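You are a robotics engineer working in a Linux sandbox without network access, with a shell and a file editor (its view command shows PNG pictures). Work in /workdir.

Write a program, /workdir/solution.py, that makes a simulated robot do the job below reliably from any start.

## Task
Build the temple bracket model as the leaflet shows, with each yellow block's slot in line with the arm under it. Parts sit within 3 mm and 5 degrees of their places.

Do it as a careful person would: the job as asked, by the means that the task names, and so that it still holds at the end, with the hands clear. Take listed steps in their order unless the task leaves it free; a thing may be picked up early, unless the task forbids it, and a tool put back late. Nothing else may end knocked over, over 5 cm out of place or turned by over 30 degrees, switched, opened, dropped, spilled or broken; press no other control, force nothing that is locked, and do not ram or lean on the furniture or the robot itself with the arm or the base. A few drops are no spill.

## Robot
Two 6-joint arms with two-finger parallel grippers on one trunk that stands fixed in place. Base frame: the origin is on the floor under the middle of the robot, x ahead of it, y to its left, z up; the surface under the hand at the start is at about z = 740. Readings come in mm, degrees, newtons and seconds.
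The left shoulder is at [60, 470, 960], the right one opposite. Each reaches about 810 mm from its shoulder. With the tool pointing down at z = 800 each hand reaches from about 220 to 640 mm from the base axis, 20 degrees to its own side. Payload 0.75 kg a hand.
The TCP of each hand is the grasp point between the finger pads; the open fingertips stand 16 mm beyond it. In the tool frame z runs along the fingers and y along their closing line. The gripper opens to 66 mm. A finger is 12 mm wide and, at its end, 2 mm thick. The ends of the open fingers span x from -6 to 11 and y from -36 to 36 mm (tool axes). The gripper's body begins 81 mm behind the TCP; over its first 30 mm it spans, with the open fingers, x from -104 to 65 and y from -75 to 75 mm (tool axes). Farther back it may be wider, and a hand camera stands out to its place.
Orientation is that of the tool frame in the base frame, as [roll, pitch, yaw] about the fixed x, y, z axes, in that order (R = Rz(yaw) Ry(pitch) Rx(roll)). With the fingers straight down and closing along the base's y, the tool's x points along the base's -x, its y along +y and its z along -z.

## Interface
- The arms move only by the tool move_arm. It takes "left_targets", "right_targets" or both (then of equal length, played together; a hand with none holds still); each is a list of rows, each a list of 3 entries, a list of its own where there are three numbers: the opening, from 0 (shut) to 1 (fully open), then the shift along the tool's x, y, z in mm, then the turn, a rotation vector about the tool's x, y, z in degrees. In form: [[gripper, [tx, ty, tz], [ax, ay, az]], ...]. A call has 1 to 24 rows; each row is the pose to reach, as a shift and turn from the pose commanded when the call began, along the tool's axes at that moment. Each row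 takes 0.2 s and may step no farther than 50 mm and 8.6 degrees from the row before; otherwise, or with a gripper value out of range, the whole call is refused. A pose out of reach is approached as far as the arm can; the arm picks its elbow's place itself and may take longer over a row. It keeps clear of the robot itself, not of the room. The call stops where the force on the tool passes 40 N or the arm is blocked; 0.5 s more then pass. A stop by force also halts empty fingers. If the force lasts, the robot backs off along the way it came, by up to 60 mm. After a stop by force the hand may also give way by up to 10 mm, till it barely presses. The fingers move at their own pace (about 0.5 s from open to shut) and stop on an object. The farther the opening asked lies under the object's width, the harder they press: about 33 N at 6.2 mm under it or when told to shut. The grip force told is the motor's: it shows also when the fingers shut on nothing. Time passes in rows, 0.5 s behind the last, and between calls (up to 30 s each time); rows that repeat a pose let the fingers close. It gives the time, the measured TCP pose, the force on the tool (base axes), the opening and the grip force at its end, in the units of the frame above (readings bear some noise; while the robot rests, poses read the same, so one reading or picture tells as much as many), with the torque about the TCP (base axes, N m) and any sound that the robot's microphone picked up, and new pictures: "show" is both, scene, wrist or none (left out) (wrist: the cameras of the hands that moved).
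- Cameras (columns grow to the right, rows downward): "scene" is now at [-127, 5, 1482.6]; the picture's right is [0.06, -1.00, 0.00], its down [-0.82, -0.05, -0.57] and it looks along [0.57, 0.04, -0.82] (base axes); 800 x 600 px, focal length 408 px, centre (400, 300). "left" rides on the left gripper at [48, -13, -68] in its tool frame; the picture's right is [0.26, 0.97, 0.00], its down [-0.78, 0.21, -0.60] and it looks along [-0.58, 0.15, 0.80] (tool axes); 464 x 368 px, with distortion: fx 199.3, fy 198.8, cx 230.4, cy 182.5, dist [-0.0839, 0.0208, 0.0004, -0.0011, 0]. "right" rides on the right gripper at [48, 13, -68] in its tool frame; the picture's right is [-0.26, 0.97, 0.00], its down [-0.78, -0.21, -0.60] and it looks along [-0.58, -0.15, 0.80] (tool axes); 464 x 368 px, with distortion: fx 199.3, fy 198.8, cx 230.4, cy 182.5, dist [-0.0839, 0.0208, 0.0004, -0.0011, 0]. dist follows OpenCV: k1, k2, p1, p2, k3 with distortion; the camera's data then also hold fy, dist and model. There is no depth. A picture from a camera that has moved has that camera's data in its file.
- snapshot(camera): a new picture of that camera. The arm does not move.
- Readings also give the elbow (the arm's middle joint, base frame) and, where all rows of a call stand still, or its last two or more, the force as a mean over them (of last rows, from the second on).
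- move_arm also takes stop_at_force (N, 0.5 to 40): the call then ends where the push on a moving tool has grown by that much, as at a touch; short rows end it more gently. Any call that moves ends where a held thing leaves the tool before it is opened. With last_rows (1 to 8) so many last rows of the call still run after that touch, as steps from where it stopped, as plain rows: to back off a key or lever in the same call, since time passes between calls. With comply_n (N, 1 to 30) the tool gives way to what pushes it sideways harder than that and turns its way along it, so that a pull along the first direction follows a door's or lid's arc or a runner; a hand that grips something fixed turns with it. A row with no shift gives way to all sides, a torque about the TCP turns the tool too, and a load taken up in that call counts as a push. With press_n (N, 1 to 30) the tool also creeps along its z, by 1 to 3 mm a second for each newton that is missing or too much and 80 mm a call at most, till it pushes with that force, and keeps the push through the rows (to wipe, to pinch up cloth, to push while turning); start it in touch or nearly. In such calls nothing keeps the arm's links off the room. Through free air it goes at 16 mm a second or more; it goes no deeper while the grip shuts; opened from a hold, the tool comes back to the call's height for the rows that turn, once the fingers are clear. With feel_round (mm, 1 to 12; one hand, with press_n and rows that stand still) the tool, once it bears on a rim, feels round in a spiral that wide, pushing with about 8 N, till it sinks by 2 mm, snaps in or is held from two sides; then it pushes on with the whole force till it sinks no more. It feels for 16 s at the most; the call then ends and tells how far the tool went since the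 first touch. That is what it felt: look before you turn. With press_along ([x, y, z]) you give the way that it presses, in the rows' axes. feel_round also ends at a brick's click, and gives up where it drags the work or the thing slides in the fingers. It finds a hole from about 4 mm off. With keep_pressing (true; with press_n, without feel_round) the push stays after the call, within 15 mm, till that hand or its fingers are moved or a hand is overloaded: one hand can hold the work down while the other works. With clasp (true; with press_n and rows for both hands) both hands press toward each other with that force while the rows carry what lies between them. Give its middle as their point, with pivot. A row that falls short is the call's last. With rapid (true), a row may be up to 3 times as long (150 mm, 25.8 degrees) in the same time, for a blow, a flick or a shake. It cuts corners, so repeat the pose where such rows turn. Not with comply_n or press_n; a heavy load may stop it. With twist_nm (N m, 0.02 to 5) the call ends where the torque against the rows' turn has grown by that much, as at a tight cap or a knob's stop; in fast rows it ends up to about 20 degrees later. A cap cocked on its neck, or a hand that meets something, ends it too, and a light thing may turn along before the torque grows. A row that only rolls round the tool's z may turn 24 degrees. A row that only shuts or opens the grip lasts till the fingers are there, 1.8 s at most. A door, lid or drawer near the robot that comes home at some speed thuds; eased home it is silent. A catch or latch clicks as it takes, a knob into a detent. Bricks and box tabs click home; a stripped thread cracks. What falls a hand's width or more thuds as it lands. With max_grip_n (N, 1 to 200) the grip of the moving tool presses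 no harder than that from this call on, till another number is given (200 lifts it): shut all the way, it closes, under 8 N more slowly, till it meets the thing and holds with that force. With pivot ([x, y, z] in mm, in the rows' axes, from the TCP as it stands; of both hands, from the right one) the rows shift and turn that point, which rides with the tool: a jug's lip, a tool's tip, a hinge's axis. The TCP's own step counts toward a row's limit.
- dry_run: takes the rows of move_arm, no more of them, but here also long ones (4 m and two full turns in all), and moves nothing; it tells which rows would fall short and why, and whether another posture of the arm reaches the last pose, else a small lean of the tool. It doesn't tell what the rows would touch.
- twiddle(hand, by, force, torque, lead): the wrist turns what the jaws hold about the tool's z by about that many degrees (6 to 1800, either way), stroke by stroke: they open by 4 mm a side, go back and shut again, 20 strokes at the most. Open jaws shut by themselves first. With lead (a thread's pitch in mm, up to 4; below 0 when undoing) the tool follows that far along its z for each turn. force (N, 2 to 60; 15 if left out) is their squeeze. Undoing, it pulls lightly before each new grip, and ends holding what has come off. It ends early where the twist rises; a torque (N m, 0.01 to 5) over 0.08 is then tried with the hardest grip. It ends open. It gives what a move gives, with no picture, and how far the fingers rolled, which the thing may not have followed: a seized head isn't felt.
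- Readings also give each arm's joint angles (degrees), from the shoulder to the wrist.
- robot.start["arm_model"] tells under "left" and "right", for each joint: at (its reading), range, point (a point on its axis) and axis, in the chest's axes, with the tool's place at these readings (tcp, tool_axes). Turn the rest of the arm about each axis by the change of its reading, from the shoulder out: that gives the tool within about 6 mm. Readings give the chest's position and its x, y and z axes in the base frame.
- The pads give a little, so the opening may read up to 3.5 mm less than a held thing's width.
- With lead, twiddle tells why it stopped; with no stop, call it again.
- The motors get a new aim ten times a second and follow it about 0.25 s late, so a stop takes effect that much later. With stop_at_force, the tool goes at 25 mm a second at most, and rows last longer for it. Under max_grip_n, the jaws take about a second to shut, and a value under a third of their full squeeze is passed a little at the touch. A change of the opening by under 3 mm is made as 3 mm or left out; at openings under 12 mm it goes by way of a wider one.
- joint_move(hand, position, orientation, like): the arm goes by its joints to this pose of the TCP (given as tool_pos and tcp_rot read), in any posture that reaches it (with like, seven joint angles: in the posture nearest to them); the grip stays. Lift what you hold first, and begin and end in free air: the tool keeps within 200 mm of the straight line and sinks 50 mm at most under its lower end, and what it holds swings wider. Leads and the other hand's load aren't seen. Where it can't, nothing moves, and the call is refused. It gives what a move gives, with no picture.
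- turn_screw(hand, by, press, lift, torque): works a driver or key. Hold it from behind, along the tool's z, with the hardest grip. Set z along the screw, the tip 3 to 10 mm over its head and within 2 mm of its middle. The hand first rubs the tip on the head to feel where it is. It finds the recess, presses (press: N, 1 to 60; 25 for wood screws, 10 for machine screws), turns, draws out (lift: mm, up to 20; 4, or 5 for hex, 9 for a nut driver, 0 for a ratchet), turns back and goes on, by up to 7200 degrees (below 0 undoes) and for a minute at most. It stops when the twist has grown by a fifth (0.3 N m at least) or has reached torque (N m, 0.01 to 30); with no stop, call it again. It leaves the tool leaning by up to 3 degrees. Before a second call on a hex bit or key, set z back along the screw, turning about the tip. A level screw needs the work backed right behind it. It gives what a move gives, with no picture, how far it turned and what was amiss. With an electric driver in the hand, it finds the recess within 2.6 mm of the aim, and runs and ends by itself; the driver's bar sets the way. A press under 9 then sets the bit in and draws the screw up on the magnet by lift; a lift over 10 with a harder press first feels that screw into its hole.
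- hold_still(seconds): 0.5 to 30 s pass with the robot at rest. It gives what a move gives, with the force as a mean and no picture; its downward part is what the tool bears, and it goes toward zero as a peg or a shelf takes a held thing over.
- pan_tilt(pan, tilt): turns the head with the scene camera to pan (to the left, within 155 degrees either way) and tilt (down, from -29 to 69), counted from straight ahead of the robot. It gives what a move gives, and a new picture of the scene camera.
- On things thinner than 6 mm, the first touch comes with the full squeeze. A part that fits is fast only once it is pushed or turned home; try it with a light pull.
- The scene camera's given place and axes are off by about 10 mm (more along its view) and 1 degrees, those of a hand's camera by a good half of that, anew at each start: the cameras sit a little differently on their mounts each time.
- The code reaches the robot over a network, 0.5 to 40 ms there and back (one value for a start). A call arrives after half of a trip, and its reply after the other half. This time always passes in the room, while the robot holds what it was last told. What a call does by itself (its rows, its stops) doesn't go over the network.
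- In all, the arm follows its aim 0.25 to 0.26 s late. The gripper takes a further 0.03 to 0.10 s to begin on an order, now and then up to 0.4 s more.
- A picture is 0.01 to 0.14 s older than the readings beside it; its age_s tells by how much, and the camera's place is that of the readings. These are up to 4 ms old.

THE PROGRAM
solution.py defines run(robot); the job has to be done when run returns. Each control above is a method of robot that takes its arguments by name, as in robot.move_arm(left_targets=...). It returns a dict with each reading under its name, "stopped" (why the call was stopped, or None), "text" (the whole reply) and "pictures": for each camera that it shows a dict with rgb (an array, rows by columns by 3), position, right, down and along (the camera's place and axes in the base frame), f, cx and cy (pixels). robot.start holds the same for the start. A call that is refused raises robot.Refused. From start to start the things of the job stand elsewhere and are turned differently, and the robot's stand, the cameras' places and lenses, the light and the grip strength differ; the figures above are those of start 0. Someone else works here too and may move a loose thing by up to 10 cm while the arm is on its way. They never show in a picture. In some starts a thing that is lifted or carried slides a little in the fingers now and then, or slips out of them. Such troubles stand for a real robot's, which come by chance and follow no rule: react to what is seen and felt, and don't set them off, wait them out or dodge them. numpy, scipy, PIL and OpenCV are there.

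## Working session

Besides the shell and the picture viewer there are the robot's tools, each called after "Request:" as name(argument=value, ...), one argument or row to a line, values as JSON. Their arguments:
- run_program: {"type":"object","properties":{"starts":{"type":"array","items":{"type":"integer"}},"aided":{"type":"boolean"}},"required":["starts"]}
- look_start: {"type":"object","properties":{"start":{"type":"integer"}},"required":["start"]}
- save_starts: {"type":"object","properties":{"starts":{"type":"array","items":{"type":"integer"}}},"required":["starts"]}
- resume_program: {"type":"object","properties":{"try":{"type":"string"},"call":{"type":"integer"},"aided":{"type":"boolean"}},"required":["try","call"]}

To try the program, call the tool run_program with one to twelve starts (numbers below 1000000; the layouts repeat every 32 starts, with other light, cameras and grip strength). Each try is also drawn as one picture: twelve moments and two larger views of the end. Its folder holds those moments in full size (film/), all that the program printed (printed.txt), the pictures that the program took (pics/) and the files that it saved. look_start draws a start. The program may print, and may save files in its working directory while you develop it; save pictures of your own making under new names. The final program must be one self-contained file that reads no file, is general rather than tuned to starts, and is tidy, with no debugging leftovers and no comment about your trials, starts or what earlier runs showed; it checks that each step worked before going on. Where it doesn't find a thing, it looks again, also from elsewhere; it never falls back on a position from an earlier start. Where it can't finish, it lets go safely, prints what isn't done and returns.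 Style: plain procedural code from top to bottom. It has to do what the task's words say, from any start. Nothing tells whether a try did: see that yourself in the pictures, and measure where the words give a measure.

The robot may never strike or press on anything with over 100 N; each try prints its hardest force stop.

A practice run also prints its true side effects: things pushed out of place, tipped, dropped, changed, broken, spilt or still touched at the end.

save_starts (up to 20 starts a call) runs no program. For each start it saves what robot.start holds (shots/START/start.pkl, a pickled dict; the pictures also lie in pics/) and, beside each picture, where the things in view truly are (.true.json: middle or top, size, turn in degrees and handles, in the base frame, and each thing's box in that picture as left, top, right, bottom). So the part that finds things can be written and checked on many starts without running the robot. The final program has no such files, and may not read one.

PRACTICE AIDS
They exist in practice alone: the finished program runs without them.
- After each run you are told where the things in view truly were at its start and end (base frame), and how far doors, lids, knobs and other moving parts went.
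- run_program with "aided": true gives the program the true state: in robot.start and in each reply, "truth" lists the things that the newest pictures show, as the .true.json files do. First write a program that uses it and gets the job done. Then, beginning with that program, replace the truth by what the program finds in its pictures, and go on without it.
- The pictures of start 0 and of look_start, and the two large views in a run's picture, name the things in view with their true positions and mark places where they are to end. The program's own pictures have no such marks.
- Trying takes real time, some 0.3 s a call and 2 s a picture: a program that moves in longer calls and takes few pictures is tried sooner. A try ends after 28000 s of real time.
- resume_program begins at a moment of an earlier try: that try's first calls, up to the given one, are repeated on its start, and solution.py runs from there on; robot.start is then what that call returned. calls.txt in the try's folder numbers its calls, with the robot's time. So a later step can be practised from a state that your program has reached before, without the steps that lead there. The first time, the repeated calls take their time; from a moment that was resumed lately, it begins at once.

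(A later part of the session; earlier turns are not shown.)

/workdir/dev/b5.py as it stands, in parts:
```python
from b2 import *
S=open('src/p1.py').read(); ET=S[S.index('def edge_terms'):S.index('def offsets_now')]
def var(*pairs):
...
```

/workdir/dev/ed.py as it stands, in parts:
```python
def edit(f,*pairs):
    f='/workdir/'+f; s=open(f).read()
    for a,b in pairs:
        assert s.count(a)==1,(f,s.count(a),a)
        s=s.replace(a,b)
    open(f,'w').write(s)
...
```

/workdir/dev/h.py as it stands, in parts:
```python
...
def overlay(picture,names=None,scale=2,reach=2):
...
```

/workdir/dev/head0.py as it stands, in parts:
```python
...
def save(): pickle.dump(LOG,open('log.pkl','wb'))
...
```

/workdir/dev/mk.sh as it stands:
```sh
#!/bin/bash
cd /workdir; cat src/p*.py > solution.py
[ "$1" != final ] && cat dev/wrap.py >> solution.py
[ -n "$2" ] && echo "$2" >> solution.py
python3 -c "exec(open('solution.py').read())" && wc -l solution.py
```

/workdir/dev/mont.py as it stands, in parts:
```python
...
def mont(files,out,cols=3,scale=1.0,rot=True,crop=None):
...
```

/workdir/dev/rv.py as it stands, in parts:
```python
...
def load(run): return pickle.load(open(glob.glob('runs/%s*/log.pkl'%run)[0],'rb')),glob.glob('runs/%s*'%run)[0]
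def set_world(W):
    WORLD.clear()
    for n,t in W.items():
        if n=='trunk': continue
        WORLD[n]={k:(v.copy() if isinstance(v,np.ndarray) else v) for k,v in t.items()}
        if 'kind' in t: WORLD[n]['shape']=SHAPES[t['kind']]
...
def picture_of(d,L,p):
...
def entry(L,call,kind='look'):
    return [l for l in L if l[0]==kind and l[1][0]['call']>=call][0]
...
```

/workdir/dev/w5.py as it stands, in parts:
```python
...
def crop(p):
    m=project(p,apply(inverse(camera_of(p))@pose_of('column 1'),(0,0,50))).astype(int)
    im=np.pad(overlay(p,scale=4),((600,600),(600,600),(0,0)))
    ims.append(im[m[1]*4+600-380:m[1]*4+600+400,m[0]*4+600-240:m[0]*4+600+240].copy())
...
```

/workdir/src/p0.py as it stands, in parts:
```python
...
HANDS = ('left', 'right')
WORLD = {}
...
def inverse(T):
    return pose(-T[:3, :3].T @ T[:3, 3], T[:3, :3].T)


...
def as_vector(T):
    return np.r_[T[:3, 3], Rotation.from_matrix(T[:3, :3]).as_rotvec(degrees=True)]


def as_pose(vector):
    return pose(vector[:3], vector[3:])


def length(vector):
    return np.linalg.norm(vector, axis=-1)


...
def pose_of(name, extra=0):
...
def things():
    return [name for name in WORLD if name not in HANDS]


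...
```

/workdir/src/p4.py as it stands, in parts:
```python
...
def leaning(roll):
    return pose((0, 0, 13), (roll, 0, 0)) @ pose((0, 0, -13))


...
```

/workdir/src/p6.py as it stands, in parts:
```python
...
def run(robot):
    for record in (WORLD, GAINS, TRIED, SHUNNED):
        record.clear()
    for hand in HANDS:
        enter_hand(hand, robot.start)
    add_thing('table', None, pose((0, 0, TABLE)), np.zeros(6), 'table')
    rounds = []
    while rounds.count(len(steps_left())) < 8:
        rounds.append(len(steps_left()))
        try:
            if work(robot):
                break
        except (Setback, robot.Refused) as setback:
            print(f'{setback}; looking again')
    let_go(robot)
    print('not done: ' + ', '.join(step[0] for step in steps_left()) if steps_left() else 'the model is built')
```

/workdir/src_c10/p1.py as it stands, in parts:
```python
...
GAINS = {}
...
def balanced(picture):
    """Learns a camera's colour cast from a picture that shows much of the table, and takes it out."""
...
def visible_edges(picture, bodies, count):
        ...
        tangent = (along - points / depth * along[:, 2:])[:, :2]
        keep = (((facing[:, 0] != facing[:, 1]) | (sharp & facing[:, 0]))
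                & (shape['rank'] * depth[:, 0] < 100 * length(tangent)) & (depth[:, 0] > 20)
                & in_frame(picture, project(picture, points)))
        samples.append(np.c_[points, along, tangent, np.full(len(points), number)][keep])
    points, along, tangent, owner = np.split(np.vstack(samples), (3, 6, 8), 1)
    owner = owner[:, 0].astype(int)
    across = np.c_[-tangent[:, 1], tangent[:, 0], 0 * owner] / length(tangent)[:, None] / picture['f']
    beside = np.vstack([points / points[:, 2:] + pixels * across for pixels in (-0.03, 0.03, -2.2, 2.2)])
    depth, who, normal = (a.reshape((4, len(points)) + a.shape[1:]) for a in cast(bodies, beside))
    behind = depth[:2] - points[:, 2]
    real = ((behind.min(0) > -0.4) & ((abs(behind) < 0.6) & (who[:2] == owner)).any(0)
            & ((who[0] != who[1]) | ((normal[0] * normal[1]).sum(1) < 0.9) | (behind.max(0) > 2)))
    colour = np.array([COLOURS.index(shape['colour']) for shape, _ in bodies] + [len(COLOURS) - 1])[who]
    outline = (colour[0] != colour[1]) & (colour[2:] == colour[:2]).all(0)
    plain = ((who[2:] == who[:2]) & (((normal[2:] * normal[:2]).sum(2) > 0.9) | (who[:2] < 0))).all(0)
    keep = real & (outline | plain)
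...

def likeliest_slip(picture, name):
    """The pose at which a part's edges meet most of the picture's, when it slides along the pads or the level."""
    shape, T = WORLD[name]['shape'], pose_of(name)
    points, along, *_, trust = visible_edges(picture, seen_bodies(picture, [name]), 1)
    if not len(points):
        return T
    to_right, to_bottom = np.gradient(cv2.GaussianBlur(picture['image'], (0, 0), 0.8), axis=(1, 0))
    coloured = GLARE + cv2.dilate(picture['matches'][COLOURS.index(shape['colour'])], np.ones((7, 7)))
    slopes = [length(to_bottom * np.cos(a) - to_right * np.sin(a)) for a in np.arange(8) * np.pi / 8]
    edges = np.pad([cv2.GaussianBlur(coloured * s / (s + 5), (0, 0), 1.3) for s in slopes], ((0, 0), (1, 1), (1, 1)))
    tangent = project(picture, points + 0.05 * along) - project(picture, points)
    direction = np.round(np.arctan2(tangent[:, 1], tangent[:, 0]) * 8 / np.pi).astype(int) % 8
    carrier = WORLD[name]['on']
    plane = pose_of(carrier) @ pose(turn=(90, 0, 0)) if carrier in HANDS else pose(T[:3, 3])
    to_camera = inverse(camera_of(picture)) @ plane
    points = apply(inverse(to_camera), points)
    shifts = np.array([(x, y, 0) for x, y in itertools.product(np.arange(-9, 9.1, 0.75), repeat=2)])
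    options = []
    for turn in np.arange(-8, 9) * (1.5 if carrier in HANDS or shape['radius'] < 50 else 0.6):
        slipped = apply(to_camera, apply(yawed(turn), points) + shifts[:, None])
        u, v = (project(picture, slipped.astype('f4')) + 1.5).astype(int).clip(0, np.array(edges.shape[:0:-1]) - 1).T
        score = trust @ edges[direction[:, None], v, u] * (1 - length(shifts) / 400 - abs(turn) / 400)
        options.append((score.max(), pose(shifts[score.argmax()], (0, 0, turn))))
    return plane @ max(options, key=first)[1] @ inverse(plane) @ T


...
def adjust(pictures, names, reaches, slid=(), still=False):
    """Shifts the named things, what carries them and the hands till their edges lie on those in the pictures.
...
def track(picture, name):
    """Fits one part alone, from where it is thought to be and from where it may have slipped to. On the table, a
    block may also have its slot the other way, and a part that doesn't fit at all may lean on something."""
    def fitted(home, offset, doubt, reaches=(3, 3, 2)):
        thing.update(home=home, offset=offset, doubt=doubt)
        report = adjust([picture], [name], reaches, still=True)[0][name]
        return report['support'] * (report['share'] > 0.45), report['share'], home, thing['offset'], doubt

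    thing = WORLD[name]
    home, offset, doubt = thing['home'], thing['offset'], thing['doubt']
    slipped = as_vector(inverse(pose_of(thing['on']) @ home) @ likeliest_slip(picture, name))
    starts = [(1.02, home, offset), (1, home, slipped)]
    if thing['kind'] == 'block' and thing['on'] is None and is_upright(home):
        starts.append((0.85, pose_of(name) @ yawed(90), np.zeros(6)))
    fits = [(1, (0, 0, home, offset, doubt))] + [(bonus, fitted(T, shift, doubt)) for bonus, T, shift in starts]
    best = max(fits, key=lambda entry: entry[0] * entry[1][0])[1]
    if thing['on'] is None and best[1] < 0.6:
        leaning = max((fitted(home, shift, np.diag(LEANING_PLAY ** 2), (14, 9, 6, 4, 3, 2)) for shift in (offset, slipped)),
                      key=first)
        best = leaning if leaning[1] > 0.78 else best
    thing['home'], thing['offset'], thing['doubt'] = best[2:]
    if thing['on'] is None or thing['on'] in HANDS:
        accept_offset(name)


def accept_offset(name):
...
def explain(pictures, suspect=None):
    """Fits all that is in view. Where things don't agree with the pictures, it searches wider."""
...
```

View /workdir/pics/a.png

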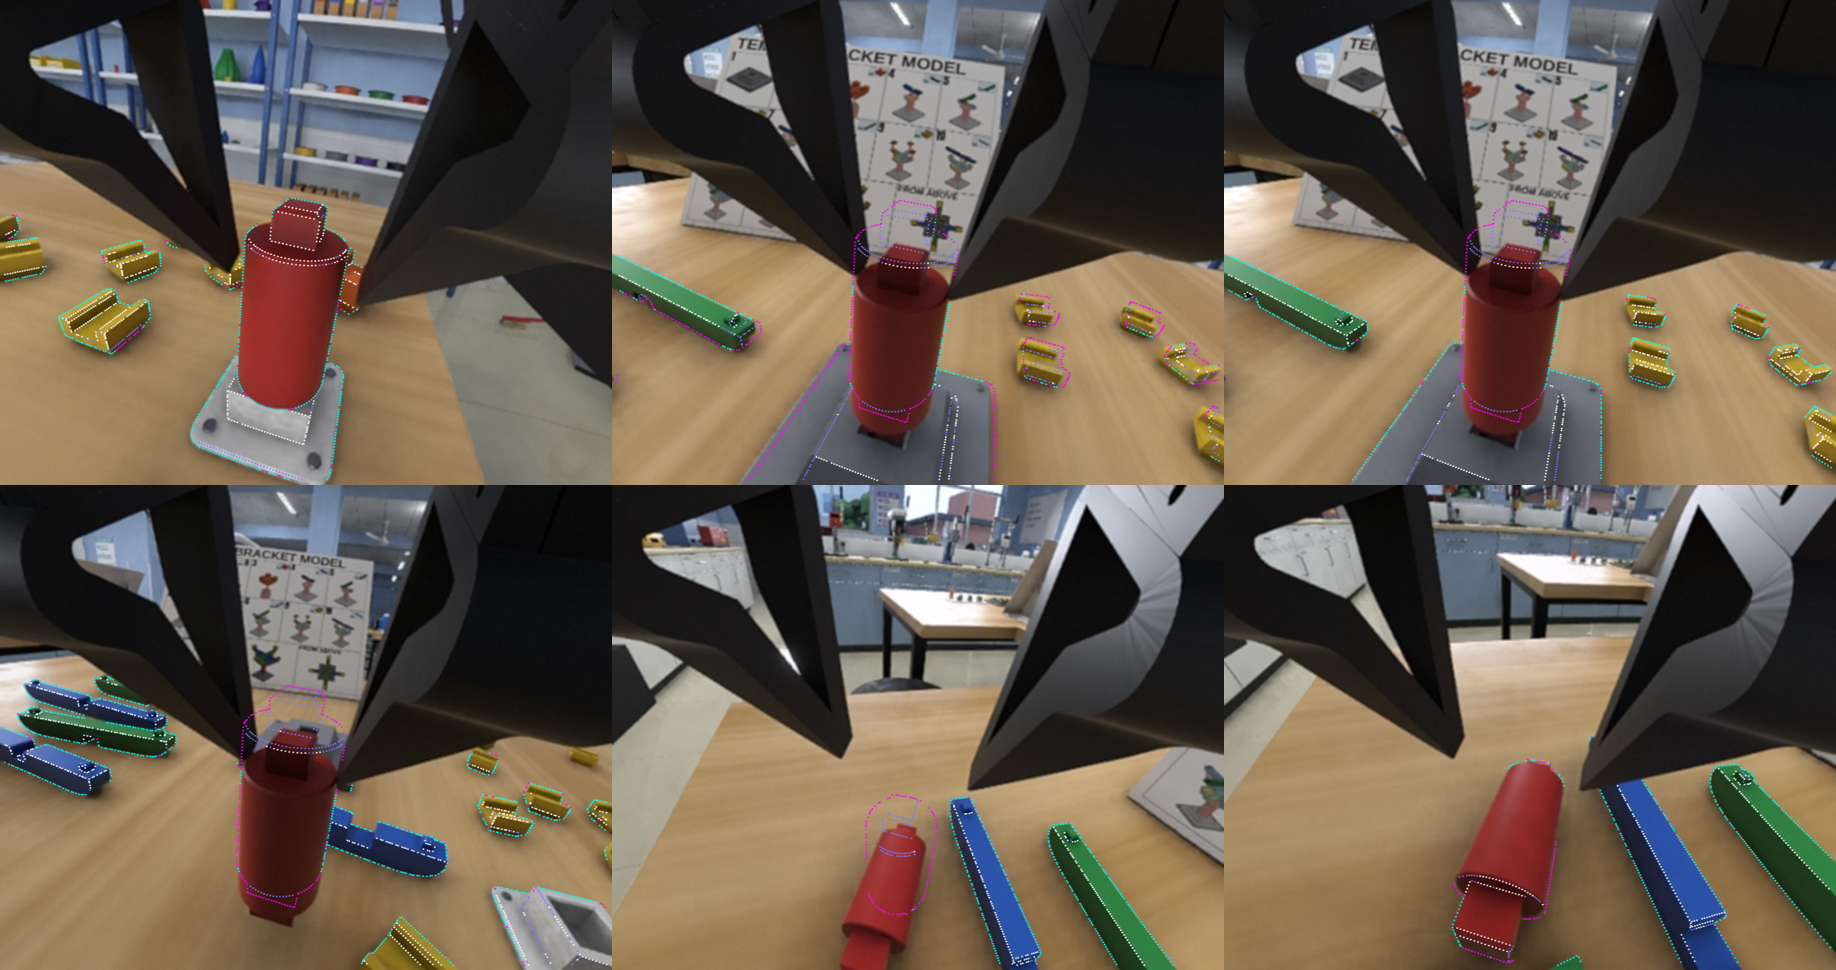

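```bash
cd /workdir && cat > dev/n7.py <<'E'
from rv import *
for run in sorted(sum([glob.glob('runs/%s*'%p) for p in sys.argv[1:]],[])):
    try: L,d=load(run[5:])
    except Exception: continue
    out=[]; ctx=''
    for l in L:
        if l[0]=='call' and l[2] in('pick','insert','set_down','hand_over'): ctx=l[2]; n_=0
        if l[0]=='look':
            for n,t in l[2].items():
                if t.get('on') in HANDS and n in l[3] and n!='fingertips' and n in l[5]:
                    n_+=1
                    T0=t['home']@as_pose(t['offset']); T1=l[3][n]['home']@as_pose(l[3][n]['offset']); v=as_vector(T1@inverse(T0))
                    if n_==1 and (length(v[:3])>4.5 or length(v[3:])>9 or l[5][n]['share']<.6): out.append('%d %s %s %.0fmm %.0fdeg s%.2f'%(l[1][0]['call'],ctx,t['kind'],length(v[:3]),length(v[3:]),l[5][n]['share']))
    if out: print(run[5:],'; '.join(out))
E
python3 dev/n7.py 028 029 030 035; python3 dev/rv.py 035_start141 43 ; cp pics/a.png pics/b1.png; python3 dev/rv.py 030_start131 47;  cp pics/a.png pics/b2.png; python3 dev/rv.py 030_start130 43; cp pics/a.png pics/b3.png; python3 dev/rv.py 030_start134 244; python3 -c "
from PIL import Image
I=[Image.open('pics/%s.png'%n).crop((0,0,928,736)).resize((696,552)) for n in('b1','b2','b3','a')]
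o=Image.new('RGB',(1392,1104))
for k,i in enumerate(I): o.paste(i,(k%2*696,k//2*552))
o.save('pics/a.png')"
```

```text
030_start131 47 insert column 0mm 0deg s0.45; 50 set_down column 2mm 1deg s0.51
030_start134 244 pick block 0mm 0deg s0.28; 249 set_down block 4mm 2deg s0.46; 518 pick middle green 6mm 4deg s0.97
030_start135 65 insert column 5mm 2deg s0.95
030_start137 501 pick middle green 5mm 3deg s0.88
035_start141 43 pick column 0mm 0deg s0.22; 46 set_down column 0mm 0deg s0.29
035_start143 54 insert column 0mm 0deg s0.44; 57 set_down column 0mm 0deg s0.47; 69 set_down column 0mm 0deg s0.18; 81 set_down column 0mm 0deg s0.10; 94 set_down column 0mm 0deg s0.12
```

View /workdir/pics/a.png

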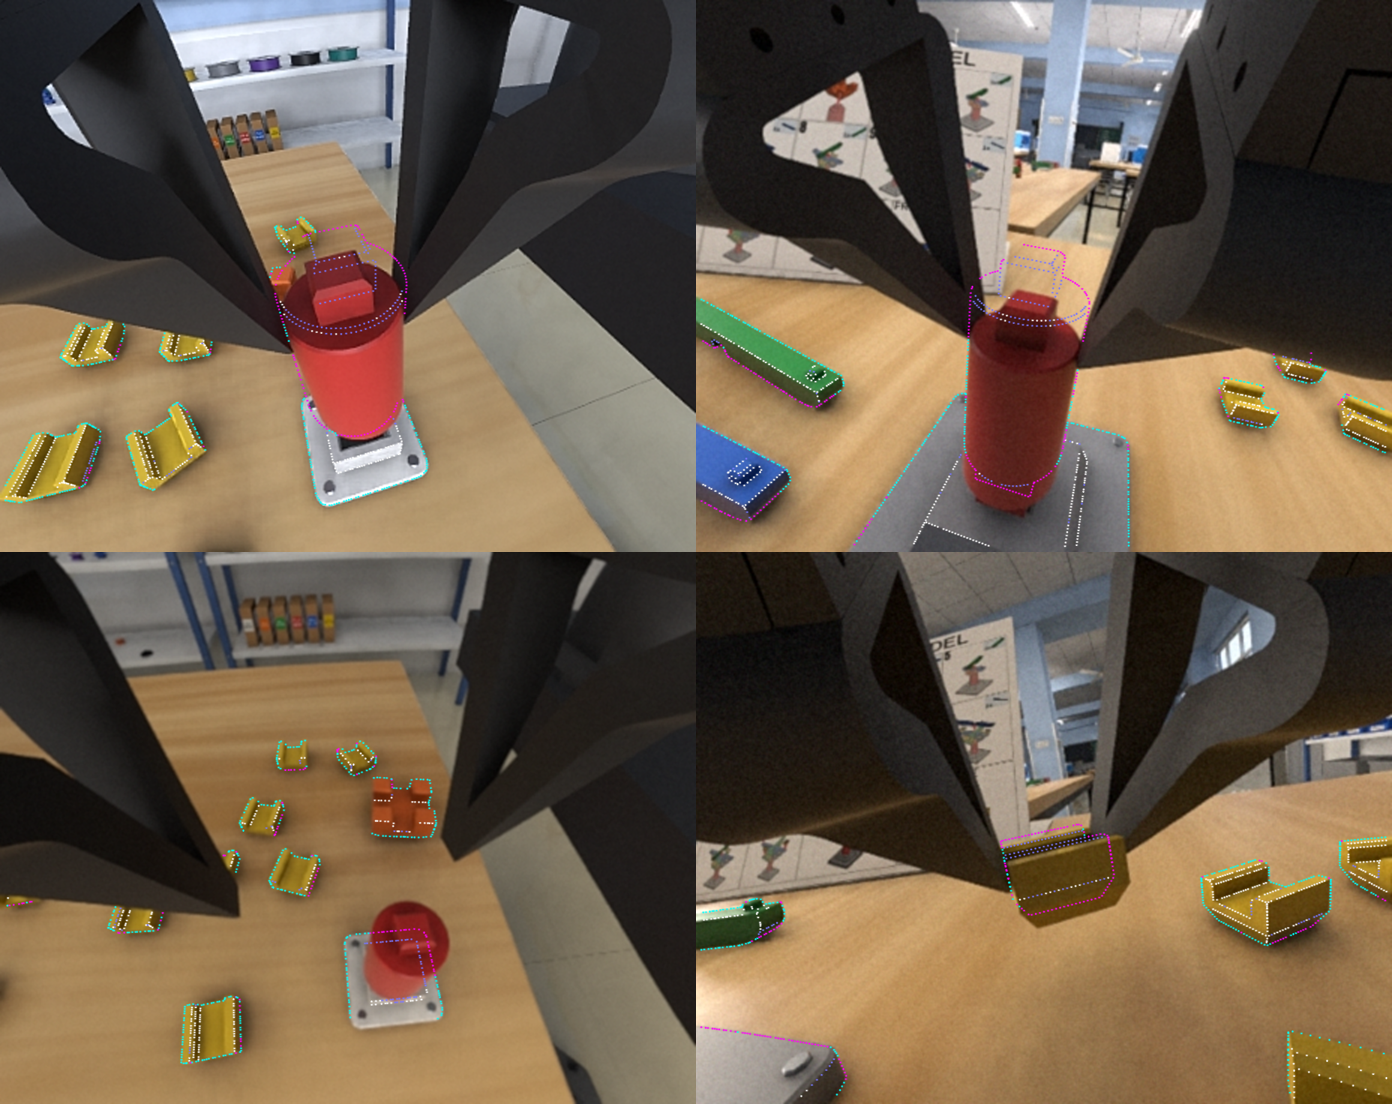

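```bash
cd /workdir && cat > e_tmp.py <<'E'
from dev.ed import *
edit('src/p1.py',("""def likeliest_slip(picture, name):
    \"\"\"The pose at which a part's edges meet most of the picture's, when it slides along the pads or the level.\"\"\"
""","""def likeliest_slip(picture, name, span):
    \"\"\"The pose at which a part's edges meet most of the picture's, when it slides along the pads or the level by
    up to `span`.\"\"\"
"""),
("np.arange(-9, 9.1, 0.75), repeat=2)","np.arange(-span, span + 0.1, 0.75), repeat=2)"),
("for turn in np.arange(-8, 9) * (","for turn in np.arange(1 - span, span) * ("),
("""block may also have its slot the other way, and a part that doesn't fit at all may lean on something.\"\"\"""",
"""block may also have its slot the other way. A part that doesn't fit at all may lean on something there, and
    in a hand it may have slid far.\"\"\""""),
("@ likeliest_slip(picture, name))","@ likeliest_slip(picture, name, 9))"),
("""        best = leaning if leaning[1] > 0.78 else best
""","""        best = leaning if leaning[1] > 0.78 else best
    elif thing['on'] in HANDS and best[1] < 0.6:
        thing.update(home=home, offset=offset)
        slid = fitted(inverse(pose_of(thing['on'])) @ likeliest_slip(picture, name, 21), np.zeros(6), doubt, (5, 3, 3, 2))
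        best = slid if slid[1] > 0.7 else best
"""))
E
python3 e_tmp.py; dev/mk.sh; cat > dev/n8.py <<'E'
from rv import *
ims=[]
for a in sys.argv[1:]:
    run,call=a.split(':'); L,d=load(run); l=entry(L,int(call)); GAINS.clear()
    for hand in HANDS:
        k=[k for k in L if k[0]=='look' and k[1][0]['camera']==hand][0]; set_world(k[2]); balanced(picture_of(d,L,k[1][0]))
    P=[picture_of(d,L,p) for p in l[1]]; set_world(l[2]); n=([n for n in things() if WORLD[n]['on'] in HANDS]+[l[4]])[0]; T0=WORLD[n]['home']; t=time.time()
    r=explain(P,l[4]); print(a,n,r[n],as_vector(WORLD[n]['home']@inverse(T0)) if WORLD[n]['on'] else as_vector(inverse(T0)@WORLD[n]['home']),'%.1fs'%(time.time()-t)); ims.append(overlay(P[0]))
mont(ims,'pics/a.png',3,.6)
E
python3 dev/n8.py 035_start143:54 035_start141:43 030_start131:47 030_start134:244 035_start143:69 035_start143:116; sed -n 175,215p runs/035_start143/trace.txt | grep -v "nudge\|glide" | cut -c1-170; python3 dev/tru.py 035_start143 column 112 116 126
```

```text
2021 solution.py
035_start143:54 column 1 {'expected': np.float64(143.4), 'share': np.float64(0.9602510460251045), 'support': np.float64(155.20604242421686)} [ 7.86 -0.12 13.17  0.45 -0.49 -0.24] 4.0s
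035_start141:43 column 1 {'expected': np.float64(102.0), 'share': np.float64(0.20176470588235293), 'support': np.float64(17.121431757218673)} [-0. -0.  0.  0.  0.  0.] 3.0s
030_start131:47 column 1 {'expected': np.float64(139.4), 'share': np.float64(0.9691535150645625), 'support': np.float64(160.42604957185688)} [ 7.48 -0.14 12.02 -0.23 -0.29  0.26] 3.7s
030_start134:244 block 4 {'expected': np.float64(63.199999999999996), 'share': np.float64(0.9050632911392407), 'support': np.float64(87.00785577744246)} [ 6.11 -0.27 -6.91 -0.27  0.58 -1.66] 2.0s
035_start143:69 column 1 {'expected': np.float64(152.2), 'share': np.float64(0.17332457293035478), 'support': np.float64(28.085351929906757)} [0. 0. 0. 0. 0. 0.] 3.5s
035_start143:116 column 1 {'expected': np.float64(79.0), 'share': np.float64(0.4734177215189874), 'support': np.float64(65.19897451235447)} [-0.8   5.24 -0.06 -1.04  0.63  0.63] 0.5s
[132 240] make_room 
[132 240] build_step =========== the column
[132 240]  plan column 1 [373.6 344.2 108.4] up [-0.  1. -0.] left tcp [-0.1 12.5 29.4] z [ 0.  -1.   0.3] [('hand_over', '[310.   0. 960.]')] 4.0s
[132 240] pick 
[132 240] travel ('left', '[388.3 370.1 818.5]', '[ -29.1   26.3  111.1   21.8   44.1 -104.1]')
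[136 256]   look ('l', '[-0.5 -0.  -0.1  0.2 -0.3  0.2]') 0.4s mB1:37/0.68 column1:99/0.65
[138 258]   look ('l', '[-0.2 -0.2 -0.2  0.   0.1 -0. ]') 0.4s column1:132/0.86
[140 260]   look ('l', '[-0.3  0.4  0.3 -0.1 -0.1 -0. ]') 0.1s 
[144 263]   look ('l', '[ 0.2 -0.  -0.1  0.1  0.  -0. ]') 0.4s column1:117/0.80
[144 263] hand_over 
[144 263] travel ('left', '[302.7 -28.  974.8]', '[-77.6  34.5  76.6  54.4  44.  -19.5]')
[148 274]   look ('l', '[ 2.6 -1.4  1.1  0.4  0.6  0.4]') 0.5s column1:115/0.83
[148 274] travel ('right', '[ 347.3 -111.4  997.1]', '[ 28.3  31.8  82.3  57.7  85.2 124.2]')
[151 282]   look ('r', '[ 0.7  0.7  0.4 -0.1  0.   0.3]') 0.3s holder:9/0.51 column1:71/0.94
[154 284]   look ('r', '[-0.  -0.3  0.7 -0.1 -0.  -0.1]') 0.4s column1:118/0.98
[156 286]   look ('r', '[ 0.2 -0.2  0.2 -0.1 -0.1 -0.1]') 0.1s column1:159/0.94
[162 293] travel ('left', '[ 230.  470. 1010.]', '[ -6.5 -26.6 119.9   0.5  85.7  -5.4]')
[165 300]   look ('r', '[ 0.1  0.1  0.1  0.   0.  -0. ]') 0.4s column1:174/0.93
[165 300] insert 
[165 300] travel ('right', '[477.3  43.4 862.9]', '[ 42.3  61.5  45.3  34.9  51.8 -67.4]')
[169 309]   look ('r', '[ 2.7 -0.5 -0.6 -0.3 -0.1  0.4]') 0.6s column1:166/0.97
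[169 309]    misfit [-1.1 -4.6 29.5  0.3  0.4  0.3] side 4.6
[178 316]   look ('r', '[-0.1 -0.2  0.3  0.1 -0.1 -0.4]') 0.4s column1:166/0.85
112 [([389.0, 365.0, 756.0], -120.0, 91)]
116 [([389.0, 365.0, 756.0], -120.0, 91)]
126 [([389.0, 365.0, 756.0], -120.0, 91)]
```

View /workdir/pics/a.png

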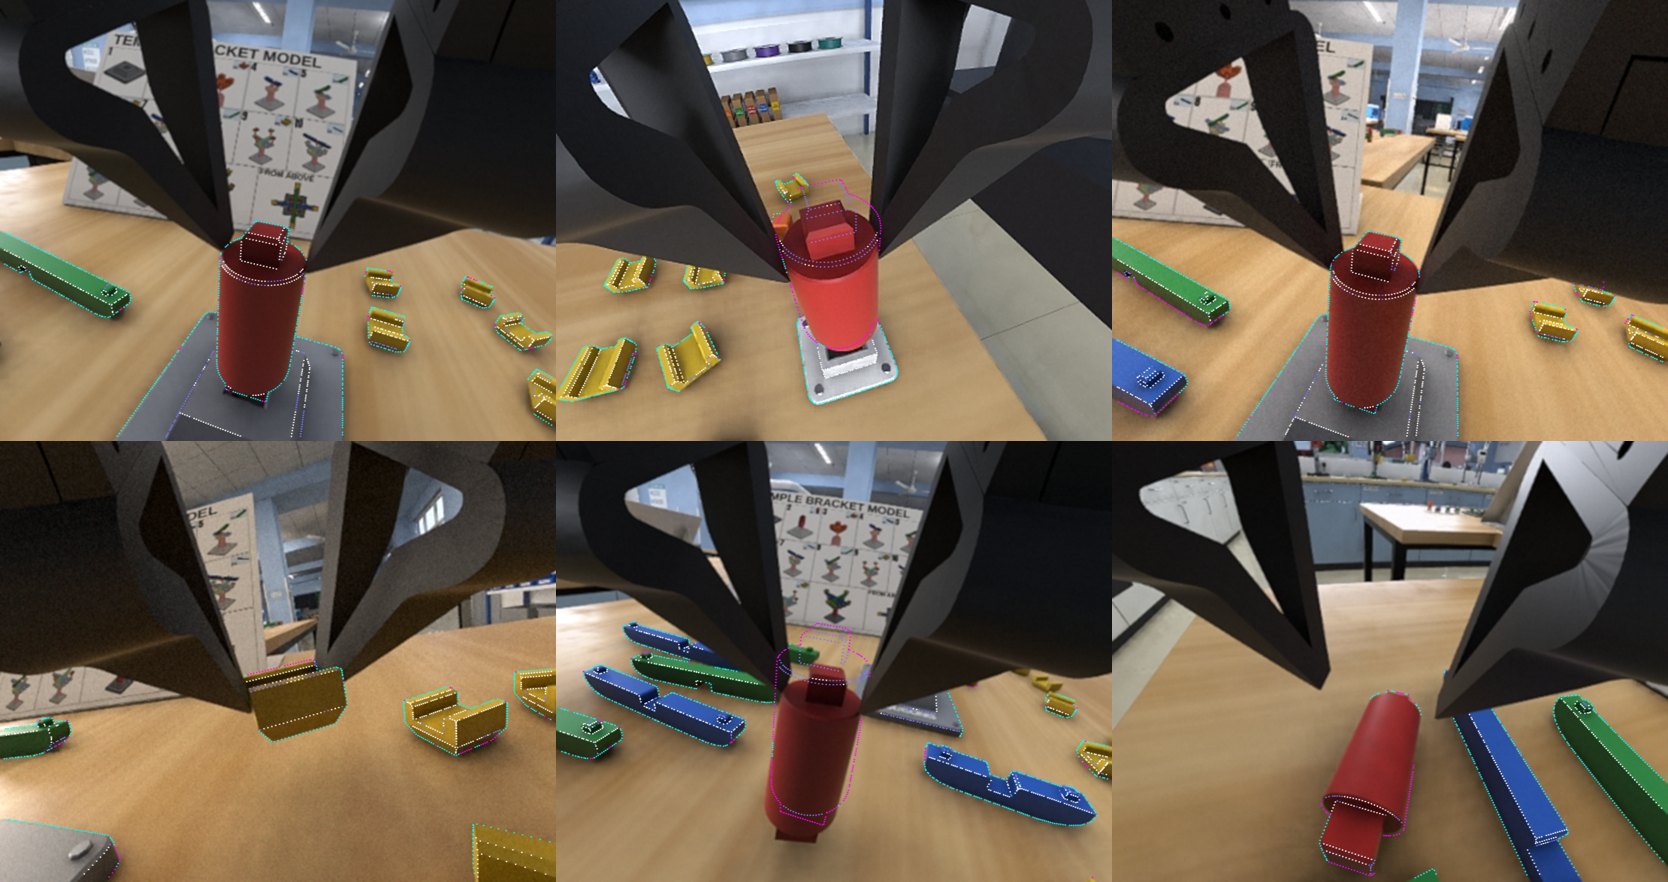

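```bash
cd /workdir && sed -i 's/for pixels in (-0.03, 0.03, -2.2, 2.2)/for pixels in (-0.003, 0.003, -2.2, 2.2)/' src/p1.py && dev/mk.sh && python3 dev/n8.py 035_start143:116 035_start143:126 035_start143:136 035_start141:43 035_start143:54 | cut -c1-200; cat > dev/n9.py <<'E'
from rv import *
L,d=load('035_start141'); l=entry(L,43)
for hand in HANDS:
    k=[k for k in L if k[0]=='look' and k[1][0]['camera']==hand][0]; set_world(k[2]); balanced(picture_of(d,L,k[1][0]))
p=picture_of(d,L,l[1][0]); set_world(l[2]); n='column 1'; t=WORLD[n]; H=t['home']; ims=[]
T=inverse(pose_of(t['on']))@likeliest_slip(p,n,21); print(as_vector(inverse(H)@T), as_vector(inverse(H))); t['home']=T; ims.append(overlay(p))
print(adjust([p],[n],(5,3,3,2),still=True)[0],t['offset']); ims.append(overlay(p))
t['doubt']=np.diag(np.square([5,5,5,10,10,10.]));print(adjust([p],[n],(9,5,3,3,2),still=True)[0],t['offset']); ims.append(overlay(p))
mont([i[200:700,250:700] for i in ims],'pics/a.png',3,1)
E
python3 dev/n9.py;  python3 dev/tru.py 035_start141 column 38 43 46; sed -n 36,60p runs/035_start141/trace.txt | cut -c1-150
```

```text
2021 solution.py
035_start143:116 column 1 {'expected': np.float64(141.8), 'share': np.float64(0.8554301833568405), 'support': np.float64(106.6254978682031)} [ 0.33 -0.2   1.5  -3.48 -0.24  1.25] 0.3s
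035_start143:126 column 1 {'expected': np.float64(138.00000000000003), 'share': np.float64(0.7768115942028985), 'support': np.float64(113.25606405399739)} [ 0.45  1.85  2.92 -1.12 -0.02  2.34] 0.3s
035_start143:136 column 1 {'expected': np.float64(115.4), 'share': np.float64(0.901213171577123), 'support': np.float64(105.31995719894766)} [ 0.67  0.98  2.2  -2.95 -0.37  1.74] 0.3s
035_start141:43 column 1 {'expected': np.float64(128.2), 'share': np.float64(0.2482059282371295), 'support': np.float64(23.749341692487363)} [-0. -0.  0.  0.  0.  0.] 3.1s
035_start143:54 column 1 {'expected': np.float64(142.2), 'share': np.float64(0.959915611814346), 'support': np.float64(154.16649159062655)} [ 7.86 -0.12 13.18  0.45 -0.49 -0.24] 3.6s
[-0.2   0.   -7.65  0.   -0.   -0.  ] [  0.27  -0.    73.36   0.   170.17  -0.  ]
{'column 1': {'expected': np.float64(116.4), 'share': np.float64(0.4565292096219931), 'support': np.float64(84.79852683730424)}} [ 0.2  -0.25  0.09 -0.03 -0.24  0.53]
{'column 1': {'expected': np.float64(114.6), 'share': np.float64(0.980802792321117), 'support': np.float64(194.6268949896097)}} [ 0.98 -3.3  -0.   -2.79 -0.66 -0.54]
38 [([320.0, -345.0, 789.0], -90.0, 0)]
43 [([320.0, -344.0, 817.0], -90.0, 2)]
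46 [([345.0, -226.0, 806.0], 0.0, 3)]
[32 72] pick 
[32 72] travel ('right', '[ 325.3 -350.8  880.9]', '[ 30.8  11.7 115.6  -9.5  57.4 124.4]')
[35 79]   look ('r', '[-1.4  0.2  0.5  0.2 -0.2 -0. ]') 0.3s column1:32/0.99
[36 80]     glide [ -0.5   2.9 -26.6] err [ 0.2  0.   0.8  0.  -0.1 -0.2]
[37 80]   look ('r', '[-0.1  0.2  0.2 -0.   0.  -0. ]') 0.3s column1:34/0.96
[38 82]     glide [ -0.5  -0.1 -38. ] err [ 0.3  0.2  1.9 -0.  -0.3 -0. ]
[39 82]   look ('r', '[-0.3 -0.1 -0.1  0.1  0.   0. ]') 0.1s 
[40 83]     nudge [-0.3 -0.  -2.9] err [ 0.3  0.3  0.9  0.2 -0.2 -0. ] 
[42 86]     glide [ 0.  0. 35.] err [ 0.3  1.   0.5  0.3 -0.2  0.4]
[43 86]   look ('r', '[ 0.1  0.1 -0.1  0.   0.  -0. ]') 0.4s column1:102/0.22
[43 86] SETBACK in pick the column 1 is not seen in the fingers
[43 86] SETBACK in build_step the column 1 is not seen in the fingers
[43 86] free_hands 
[44 88]     glide [ 0.  0. 38.] err [-0.4 -0.4 -1.7 -0.   0.1 -0.3]
[44 88] put_away 
[44 88] set_down 
[44 88] travel ('right', '[ 352.8 -226.   843.4]', '[ 44.4  24.2 107.1  -9.8  40.8  49.6]')
[46 92]   look ('r', '[ 2.3 -0.4 -0.2 -0.1  0.2 -0.1]') 0.4s sB1:70/0.74 k4:26/0.73 column1:121/0.29
[47 93]     glide [  3.4   1.1 -23.9] err [ 0.2 -0.5  2.1  0.1 -0.2  0.3]
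[48 94]     nudge [-0.5  0.3 -8.1] err [ 3.   1.9  7.8  0.5 -0.7  0.1] contact
[49 95]     nudge [-3.  -1.9 -8.8] err [ 3.7  2.9  8.7  0.7 -0.8  0. ] contact
[50 95]     nudge [-3.7 -2.9 -9.7] err [ 4.   3.1  9.6  0.8 -0.9  0. ] contact
[51 96]     nudge [ -4.   -3.1 -10.6] err [ 4.7  3.9 10.9  0.9 -1.   0. ] contact
[52 97]     nudge [ -4.7  -3.9 -11.9] err [ 5.3  4.3 11.9  1.  -1.1  0.1] contact
[52 97] release 
```

View /workdir/pics/a.png

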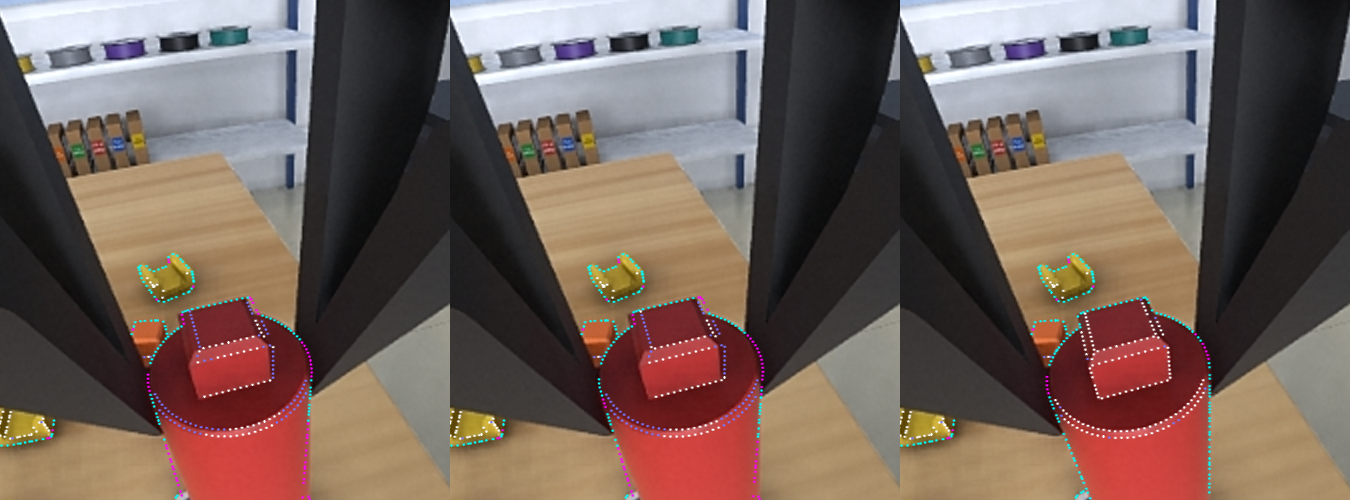

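```bash
cd /workdir && cat > e_tmp.py <<'E'
from dev.ed import *
edit('src/p1.py',("""        slid = fitted(inverse(pose_of(thing['on'])) @ likeliest_slip(picture, name, 21), np.zeros(6), doubt, (5, 3, 3, 2))
        best = slid if slid[1] > 0.7 else best
""","""        far = inverse(pose_of(thing['on'])) @ likeliest_slip(picture, name, 21)
        slid = fitted(far, np.zeros(6), 12 * doubt, (7, 5, 3, 3, 2))
        best = slid[:4] + (doubt,) if slid[1] > 0.7 else best
"""))
E
python3 e_tmp.py; dev/mk.sh; python3 dev/n8.py 035_start143:54 035_start141:43 030_start131:47 030_start134:244 035_start143:69 035_start141:46 | sed 's/np.float64//g' | cut -c1-200; ls dev | tr '\n' ' '; cat dev/q1.py
```

```text
2022 solution.py
035_start143:54 column 1 {'expected': (142.2), 'share': (0.959915611814346), 'support': (154.2611448802054)} [ 7.86 -0.12 13.19  0.46 -0.48 -0.27] 3.4s
035_start141:43 column 1 {'expected': (114.6), 'share': (0.980802792321117), 'support': (194.26707334816456)} [ 1.35  0.27  7.65  2.84 -0.65  0.07] 3.1s
030_start131:47 column 1 {'expected': (140.0), 'share': (0.9642857142857143), 'support': (160.6367764312774)} [ 7.48 -0.13 12.01 -0.15 -0.31  0.43] 3.5s
030_start134:244 block 4 {'expected': (65.4), 'share': (0.882874617737003), 'support': (88.19604358524086)} [ 6.1  -0.31 -6.88 -0.66  0.57 -1.93] 2.1s
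035_start143:69 column 1 {'expected': (145.2), 'share': (0.8301652892561984), 'support': (129.44189524454995)} [ 5.17 -0.3  17.02 -3.1   5.02  1.08] 3.7s
035_start141:46 column 1 {'expected': (114.60000000000001), 'share': (0.9689354275741708), 'support': (154.28093632236124)} [ 1.37  0.25  7.6   2.83 -0.66 -0.05] 3.1s
b1.py b2.py b3.py b4.py b5.py b6.py b7.py c1.py c2.py c3.py cad.py cmp.py d1.py d2.py e1.py e2.py e3.py e4.py e5.py e6.py ed.py exp1.py exp2.py exp3.py fin.py fitpar.py h.py head0.py held.pkl ins.py kin.py m2.py map.py mk.sh mont.py mv.py n1.py n2.py n3.py n4.py n5.py n6.py n7.py n8.py n9.py par.json q1.py q10.py q11.py q12.py q13.py q2.py q3.py q4.py q5.py q6.py q7.py q8.py q9.py r1.py r2.py r3.py r4.py r5.py rc.py res.py rv.py s1.py s2.py s3.py s4.py s5.npy s5.py sum.sh t1.py t10.py t11.py t12.py t13.py t14.py t2.py t3.py t4.py t5.py t6.py t7.py t8.py t9.py tr.sh tru.py u1.py u2.py u3.py u4.py u5.py u6.py v0.py w1.py w2.py w3.py w4.py w5.py w6.py w7.py w8.py w9.py wrap.py x1.py x10.py x11.py x12.py x2.py x3.py x4.py x5.py x6.py x7.py x8.py x9.py y1.py y2.py y3.py y4.py yaw.py z1.py z2.py z3.py z4.py z5.py z6.py z7.py """error of the map for a held block over its peg, and true tilts of the model during insertions"""
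from rv import *
rows=[]; tips=[]
for d in sorted(glob.glob('runs/02[1-9]_start*'))+sorted(glob.glob('runs/03*_start*')):
    if not os.path.exists(d+'/log.pkl') if (os:=__import__('os')) else 0: continue
    L=pickle.load(open(d+'/log.pkl','rb')); tr={l[1]:l[2] for l in L if l[0]=='truth'}
    ins=None
    for l in L:
        if l[0]=='call' and l[2]=='insert': ins=[a for a in l[4] if not(isinstance(a,str) and a in HANDS)]; ins=ins if not isinstance(ins[2],str) else ins[1:]
        if l[0]=='call' and l[2] in('release','free_hands'): ins=None
        if l[0]=='look' and ins and l[1][0]['call'] in tr and ins[0] in l[3]:
            set_world(l[3]); part,carrier,home=ins[:3]; call=l[1][0]['call']; t=tr[call]
            seat=pose_of(carrier)@home; T=pose_of(part); off=inverse(seat)@T
            tt=[x for x in t if 'capital' in x['name'] or 'short blue' in x['name']]
            if WORLD[part]['kind'] not in('column','capital','short blue') and tt and max(x.get('tilt',0) for x in tt)>=3: tips.append((d[5:],call,part,carrier,max(x['tilt'] for x in tt),round(off[2,3],1)))
            if WORLD[part]['kind']!='block' or not 6.5<off[2,3]<16: continue
            arm=[x for x in t if x['name']==WORLD[carrier]['kind']+' arm']
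            if not arm: continue
            A=pose_of(carrier); est=apply(T,(0,0,9))-apply(A,(0,0,13))
            c=[np.array(x['centre'])-arm[0]['centre'] for x in t if 'bearing' in x['name']]
            if not c: continue
            c=min(c,key=lambda v:length(v-est))
            if length(c-est)>7: continue
            hand=WORLD[part]['on']; cam=pose_of(hand)@WORLD[hand]['mount']; v=T[:3,3]-cam[:3,3]; v/=length(v)
            h=np.r_[v[:2],0]; h/=length(h); e=c-est
            rows.append((e@h,e@np.cross((0,0,1),h),e[2],v[2],length(apply(T,(0,0,9))-cam[:3,3]),int(d.split('start')[1]),int(d[5:8]),call,hand=='left'))
R=np.array(rows); print(len(R),'truth-map: away, side, up  mean',R[:,:3].mean(0),'sd',R[:,:3].std(0))
print('pct away',np.percentile(R[:,0],[0,1,5,50,95,99,100]),'up',np.percentile(R[:,2],[0,1,5,50,95,99,100]))
for key in sorted({(r[6],r[5]) for r in R}):
    print(int(key[0]),int(key[1]),end=' ')
    for hd in (1,0):
        m=(R[:,6]==key[0])&(R[:,5]==key[1])&(R[:,8]==hd)
        if m.sum(): print('LR'[1-hd],m.sum(),R[m,:3].mean(0).round(1),end=' ')
    print()
for t in tips: print(t)
```

```bash
cd /workdir && sed -i 's/while rounds.count(len(steps_left())) < 8:/while rounds.count(len(steps_left())) < 12:/' src/p6.py && dev/mk.sh && cat > dev/n10.py <<'E'
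from rv import *
rng=np.random.default_rng(0); R=[]
for run in sorted(glob.glob('runs/035*')):
    L,d=load(run[5:]); GAINS.clear()
    for hand in HANDS:
        k=[k for k in L if k[0]=='look' and k[1][0]['camera']==hand][0]; set_world(k[2]); balanced(picture_of(d,L,k[1][0]))
    looks=[l for l in L if l[0]=='look']
    for i in list(rng.choice(len(looks),16,replace=False))+[10,12,14,16]:
        l=looks[i]; P=[picture_of(d,L,p) for p in l[1]]; set_world(l[2]); r=explain(P,l[4]); h=P[0]['camera']
        ns=[n for n in r if l[5][n]['expected']>50]
        new={n:inverse(pose_of(h))@pose_of(n) for n in ns}; set_world(l[3])
        for n in ns:
            v=as_vector(inverse(new[n])@inverse(pose_of(h))@pose_of(n)); R.append((length(v[:3]),length(v[3:]),r[n]['share']-l[5][n]['share']))
            if R[-1][0]>1 or abs(R[-1][2])>.15: print(run[5:],P[0]['call'],n,v.round(1),'%.2f -> %.2f'%(l[5][n]['share'],r[n]['share']))
R=np.array(R); print(len(R),np.percentile(R,[1,50,95,99],axis=0),R[:,2].mean())
E
python3 dev/n10.py
```

```text
2022 solution.py
035_start138 289 holder [-0.1 -0.1 -0.1 -0.  -0.  -0.1] 0.71 -> 0.99
035_start139 221 holder [-1.2 -0.8 -0.8  0.3 -0.2  0.4] 0.97 -> 0.79
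035_start139 304 middle blue 1 [-1.   0.5  0.5  1.   2.5 -1. ] 0.91 -> 0.74
035_start140 587 holder [-0.1  1.2  0.  -0.   0.  -0.4] 0.75 -> 0.85
035_start140 141 block 6 [-0.1 -0.1 -0.1  0.  -0.   0. ] 0.72 -> 0.94
035_start140 734 long blue 1 [-1.4 -0.6 -0.  -0.  -0.   0.1] 0.99 -> 1.00
035_start141 43 column 1 [-0.7  2.9  7.8  2.8  0.6  0.6] 0.22 -> 0.98
035_start141 532 long blue 1 [-0.2 -0.1  0.3  0.1 -0.   0.1] 0.99 -> 0.67
035_start141 46 column 1 [-0.7  2.9  7.8  2.8  0.7  0.4] 0.29 -> 0.97
035_start143 500 middle blue 1 [ 2.4  0.8 -0.  -0.  -0.   0.3] 0.94 -> 0.99
035_start143 812 long blue 1 [-0. -0. -0. -0.  0. -0.] 0.69 -> 0.98
035_start143 126 column 1 [-0.9  4.1 -2.5  0.4  0.5 -1.8] 0.39 -> 0.78
035_start143 54 column 1 [-0.5  0.5 15.3  0.5  0.5  0. ] 0.44 -> 0.96
035_start143 69 column 1 [ 0.8 -3.1 17.4 -3.2 -5.  -0.7] 0.18 -> 0.83
035_start144 210 holder [ 0.3 -0.4 -0.3  0.  -0.1 -0.1] 0.71 -> 1.00
035_start146 258 holder [-0.1  0.   0.1 -0.   0.1 -0. ] 0.78 -> 0.98
035_start146 126 block 1 [ 0. -0. -0.  0. -0.  0.] 0.74 -> 0.90
035_start147 570 holder [ 1.9 -0.5  0.  -0.  -0.   0.2] 0.81 -> 0.74
035_start147 939 holder [ 0.8 -0.8 -0.8  0.4 -0.  -0.5] 0.86 -> 0.99
035_start147 849 holder [ 0.  -1.3 -0.   0.  -0.  -0. ] 0.38 -> 0.36
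035_start147 50 block 4 [ 0. -0.  0. -0. -0. -0.] 0.79 -> 0.95
035_start147 50 block 4 [ 0. -0.  0. -0. -0. -0.] 0.79 -> 0.95
719 [[ 0.    0.   -0.08]
 [ 0.02  0.01  0.  ]
 [ 0.28  0.13  0.03]
 [ 1.62  0.62  0.26]] 0.006660945668755296
```

```bash
cd /workdir && cat > dev/n11.py <<'E'
from rv import *
for a in sys.argv[1:]:
    run,call,n=a.split(':'); L,d=load(run); l=entry(L,int(call)); GAINS.clear()
    for hand in HANDS:
        k=[k for k in L if k[0]=='look' and k[1][0]['camera']==hand][0]; set_world(k[2]); balanced(picture_of(d,L,k[1][0]))
    P=[picture_of(d,L,p) for p in l[1]]; set_world(l[2]); r=explain(P,l[4]); print(a,'%.0f %.2f %.0f'%tuple(r[n].values()),'| logged %.0f %.2f %.0f'%tuple(l[5][n].values()))
E
A=('035_start141:532:long blue 1' '035_start139:304:middle blue 1' '035_start143:812:long blue 1' '035_start139:221:holder' '035_start140:141:block 6'); python3 dev/n11.py "${A[@]}"; sed -i 's/(-0.003, 0.003,/(-0.03, 0.03,/' solution.py;  python3 dev/n11.py "${A[@]}"; dev/mk.sh; python3 dev/rv.py 035_start141 532r; cp pics/a.png pics/b1.png;  python3 dev/rv.py 035_start139 304r; python3 -c "
from PIL import Image
I=[Image.open('pics/%s.png'%n).crop((0,0,928,736)) for n in('b1','a')]
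o=Image.new('RGB',(1856,736))
for k,i in enumerate(I): o.paste(i,(k*928,0))
o.save('pics/a.png')"
```

```text
035_start141:532:long blue 1 170 0.67 147 | logged 110 0.99 148
035_start139:304:middle blue 1 129 0.74 125 | logged 116 0.91 126
035_start143:812:long blue 1 100 0.98 144 | logged 161 0.69 146
035_start139:221:holder 58 0.79 84 | logged 79 0.97 100
035_start140:141:block 6 44 0.94 94 | logged 55 0.72 94
035_start141:532:long blue 1 170 0.67 147 | logged 110 0.99 148
035_start139:304:middle blue 1 129 0.74 125 | logged 116 0.91 126
035_start143:812:long blue 1 100 0.98 144 | logged 161 0.69 146
035_start139:221:holder 58 0.79 84 | logged 79 0.97 100
035_start140:141:block 6 44 0.94 94 | logged 55 0.72 94
2022 solution.py
base:19/0.85 long blue 1:168/0.67 long green 1:38/0.99 the column:3/1.00 the capital:2/1.00 the short blue:0/0.00 the short green:0/0.00 the far block on the short green:0/0.00 the right block on the short blue:0/0.00 the left block on the short blue:0/0.00 the near block on the short green:0/0.00 the middle blue:0/0.00 the middle green:0/0.00 the far block on the middle green:0/0.00 the right block on the middle blue:0/0.00 the left block on the middle blue:0/0.00
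long blue 1:147/1.00 long green 1:107/0.98 middle green 1:107/0.99 middle blue 1:130/0.75
```

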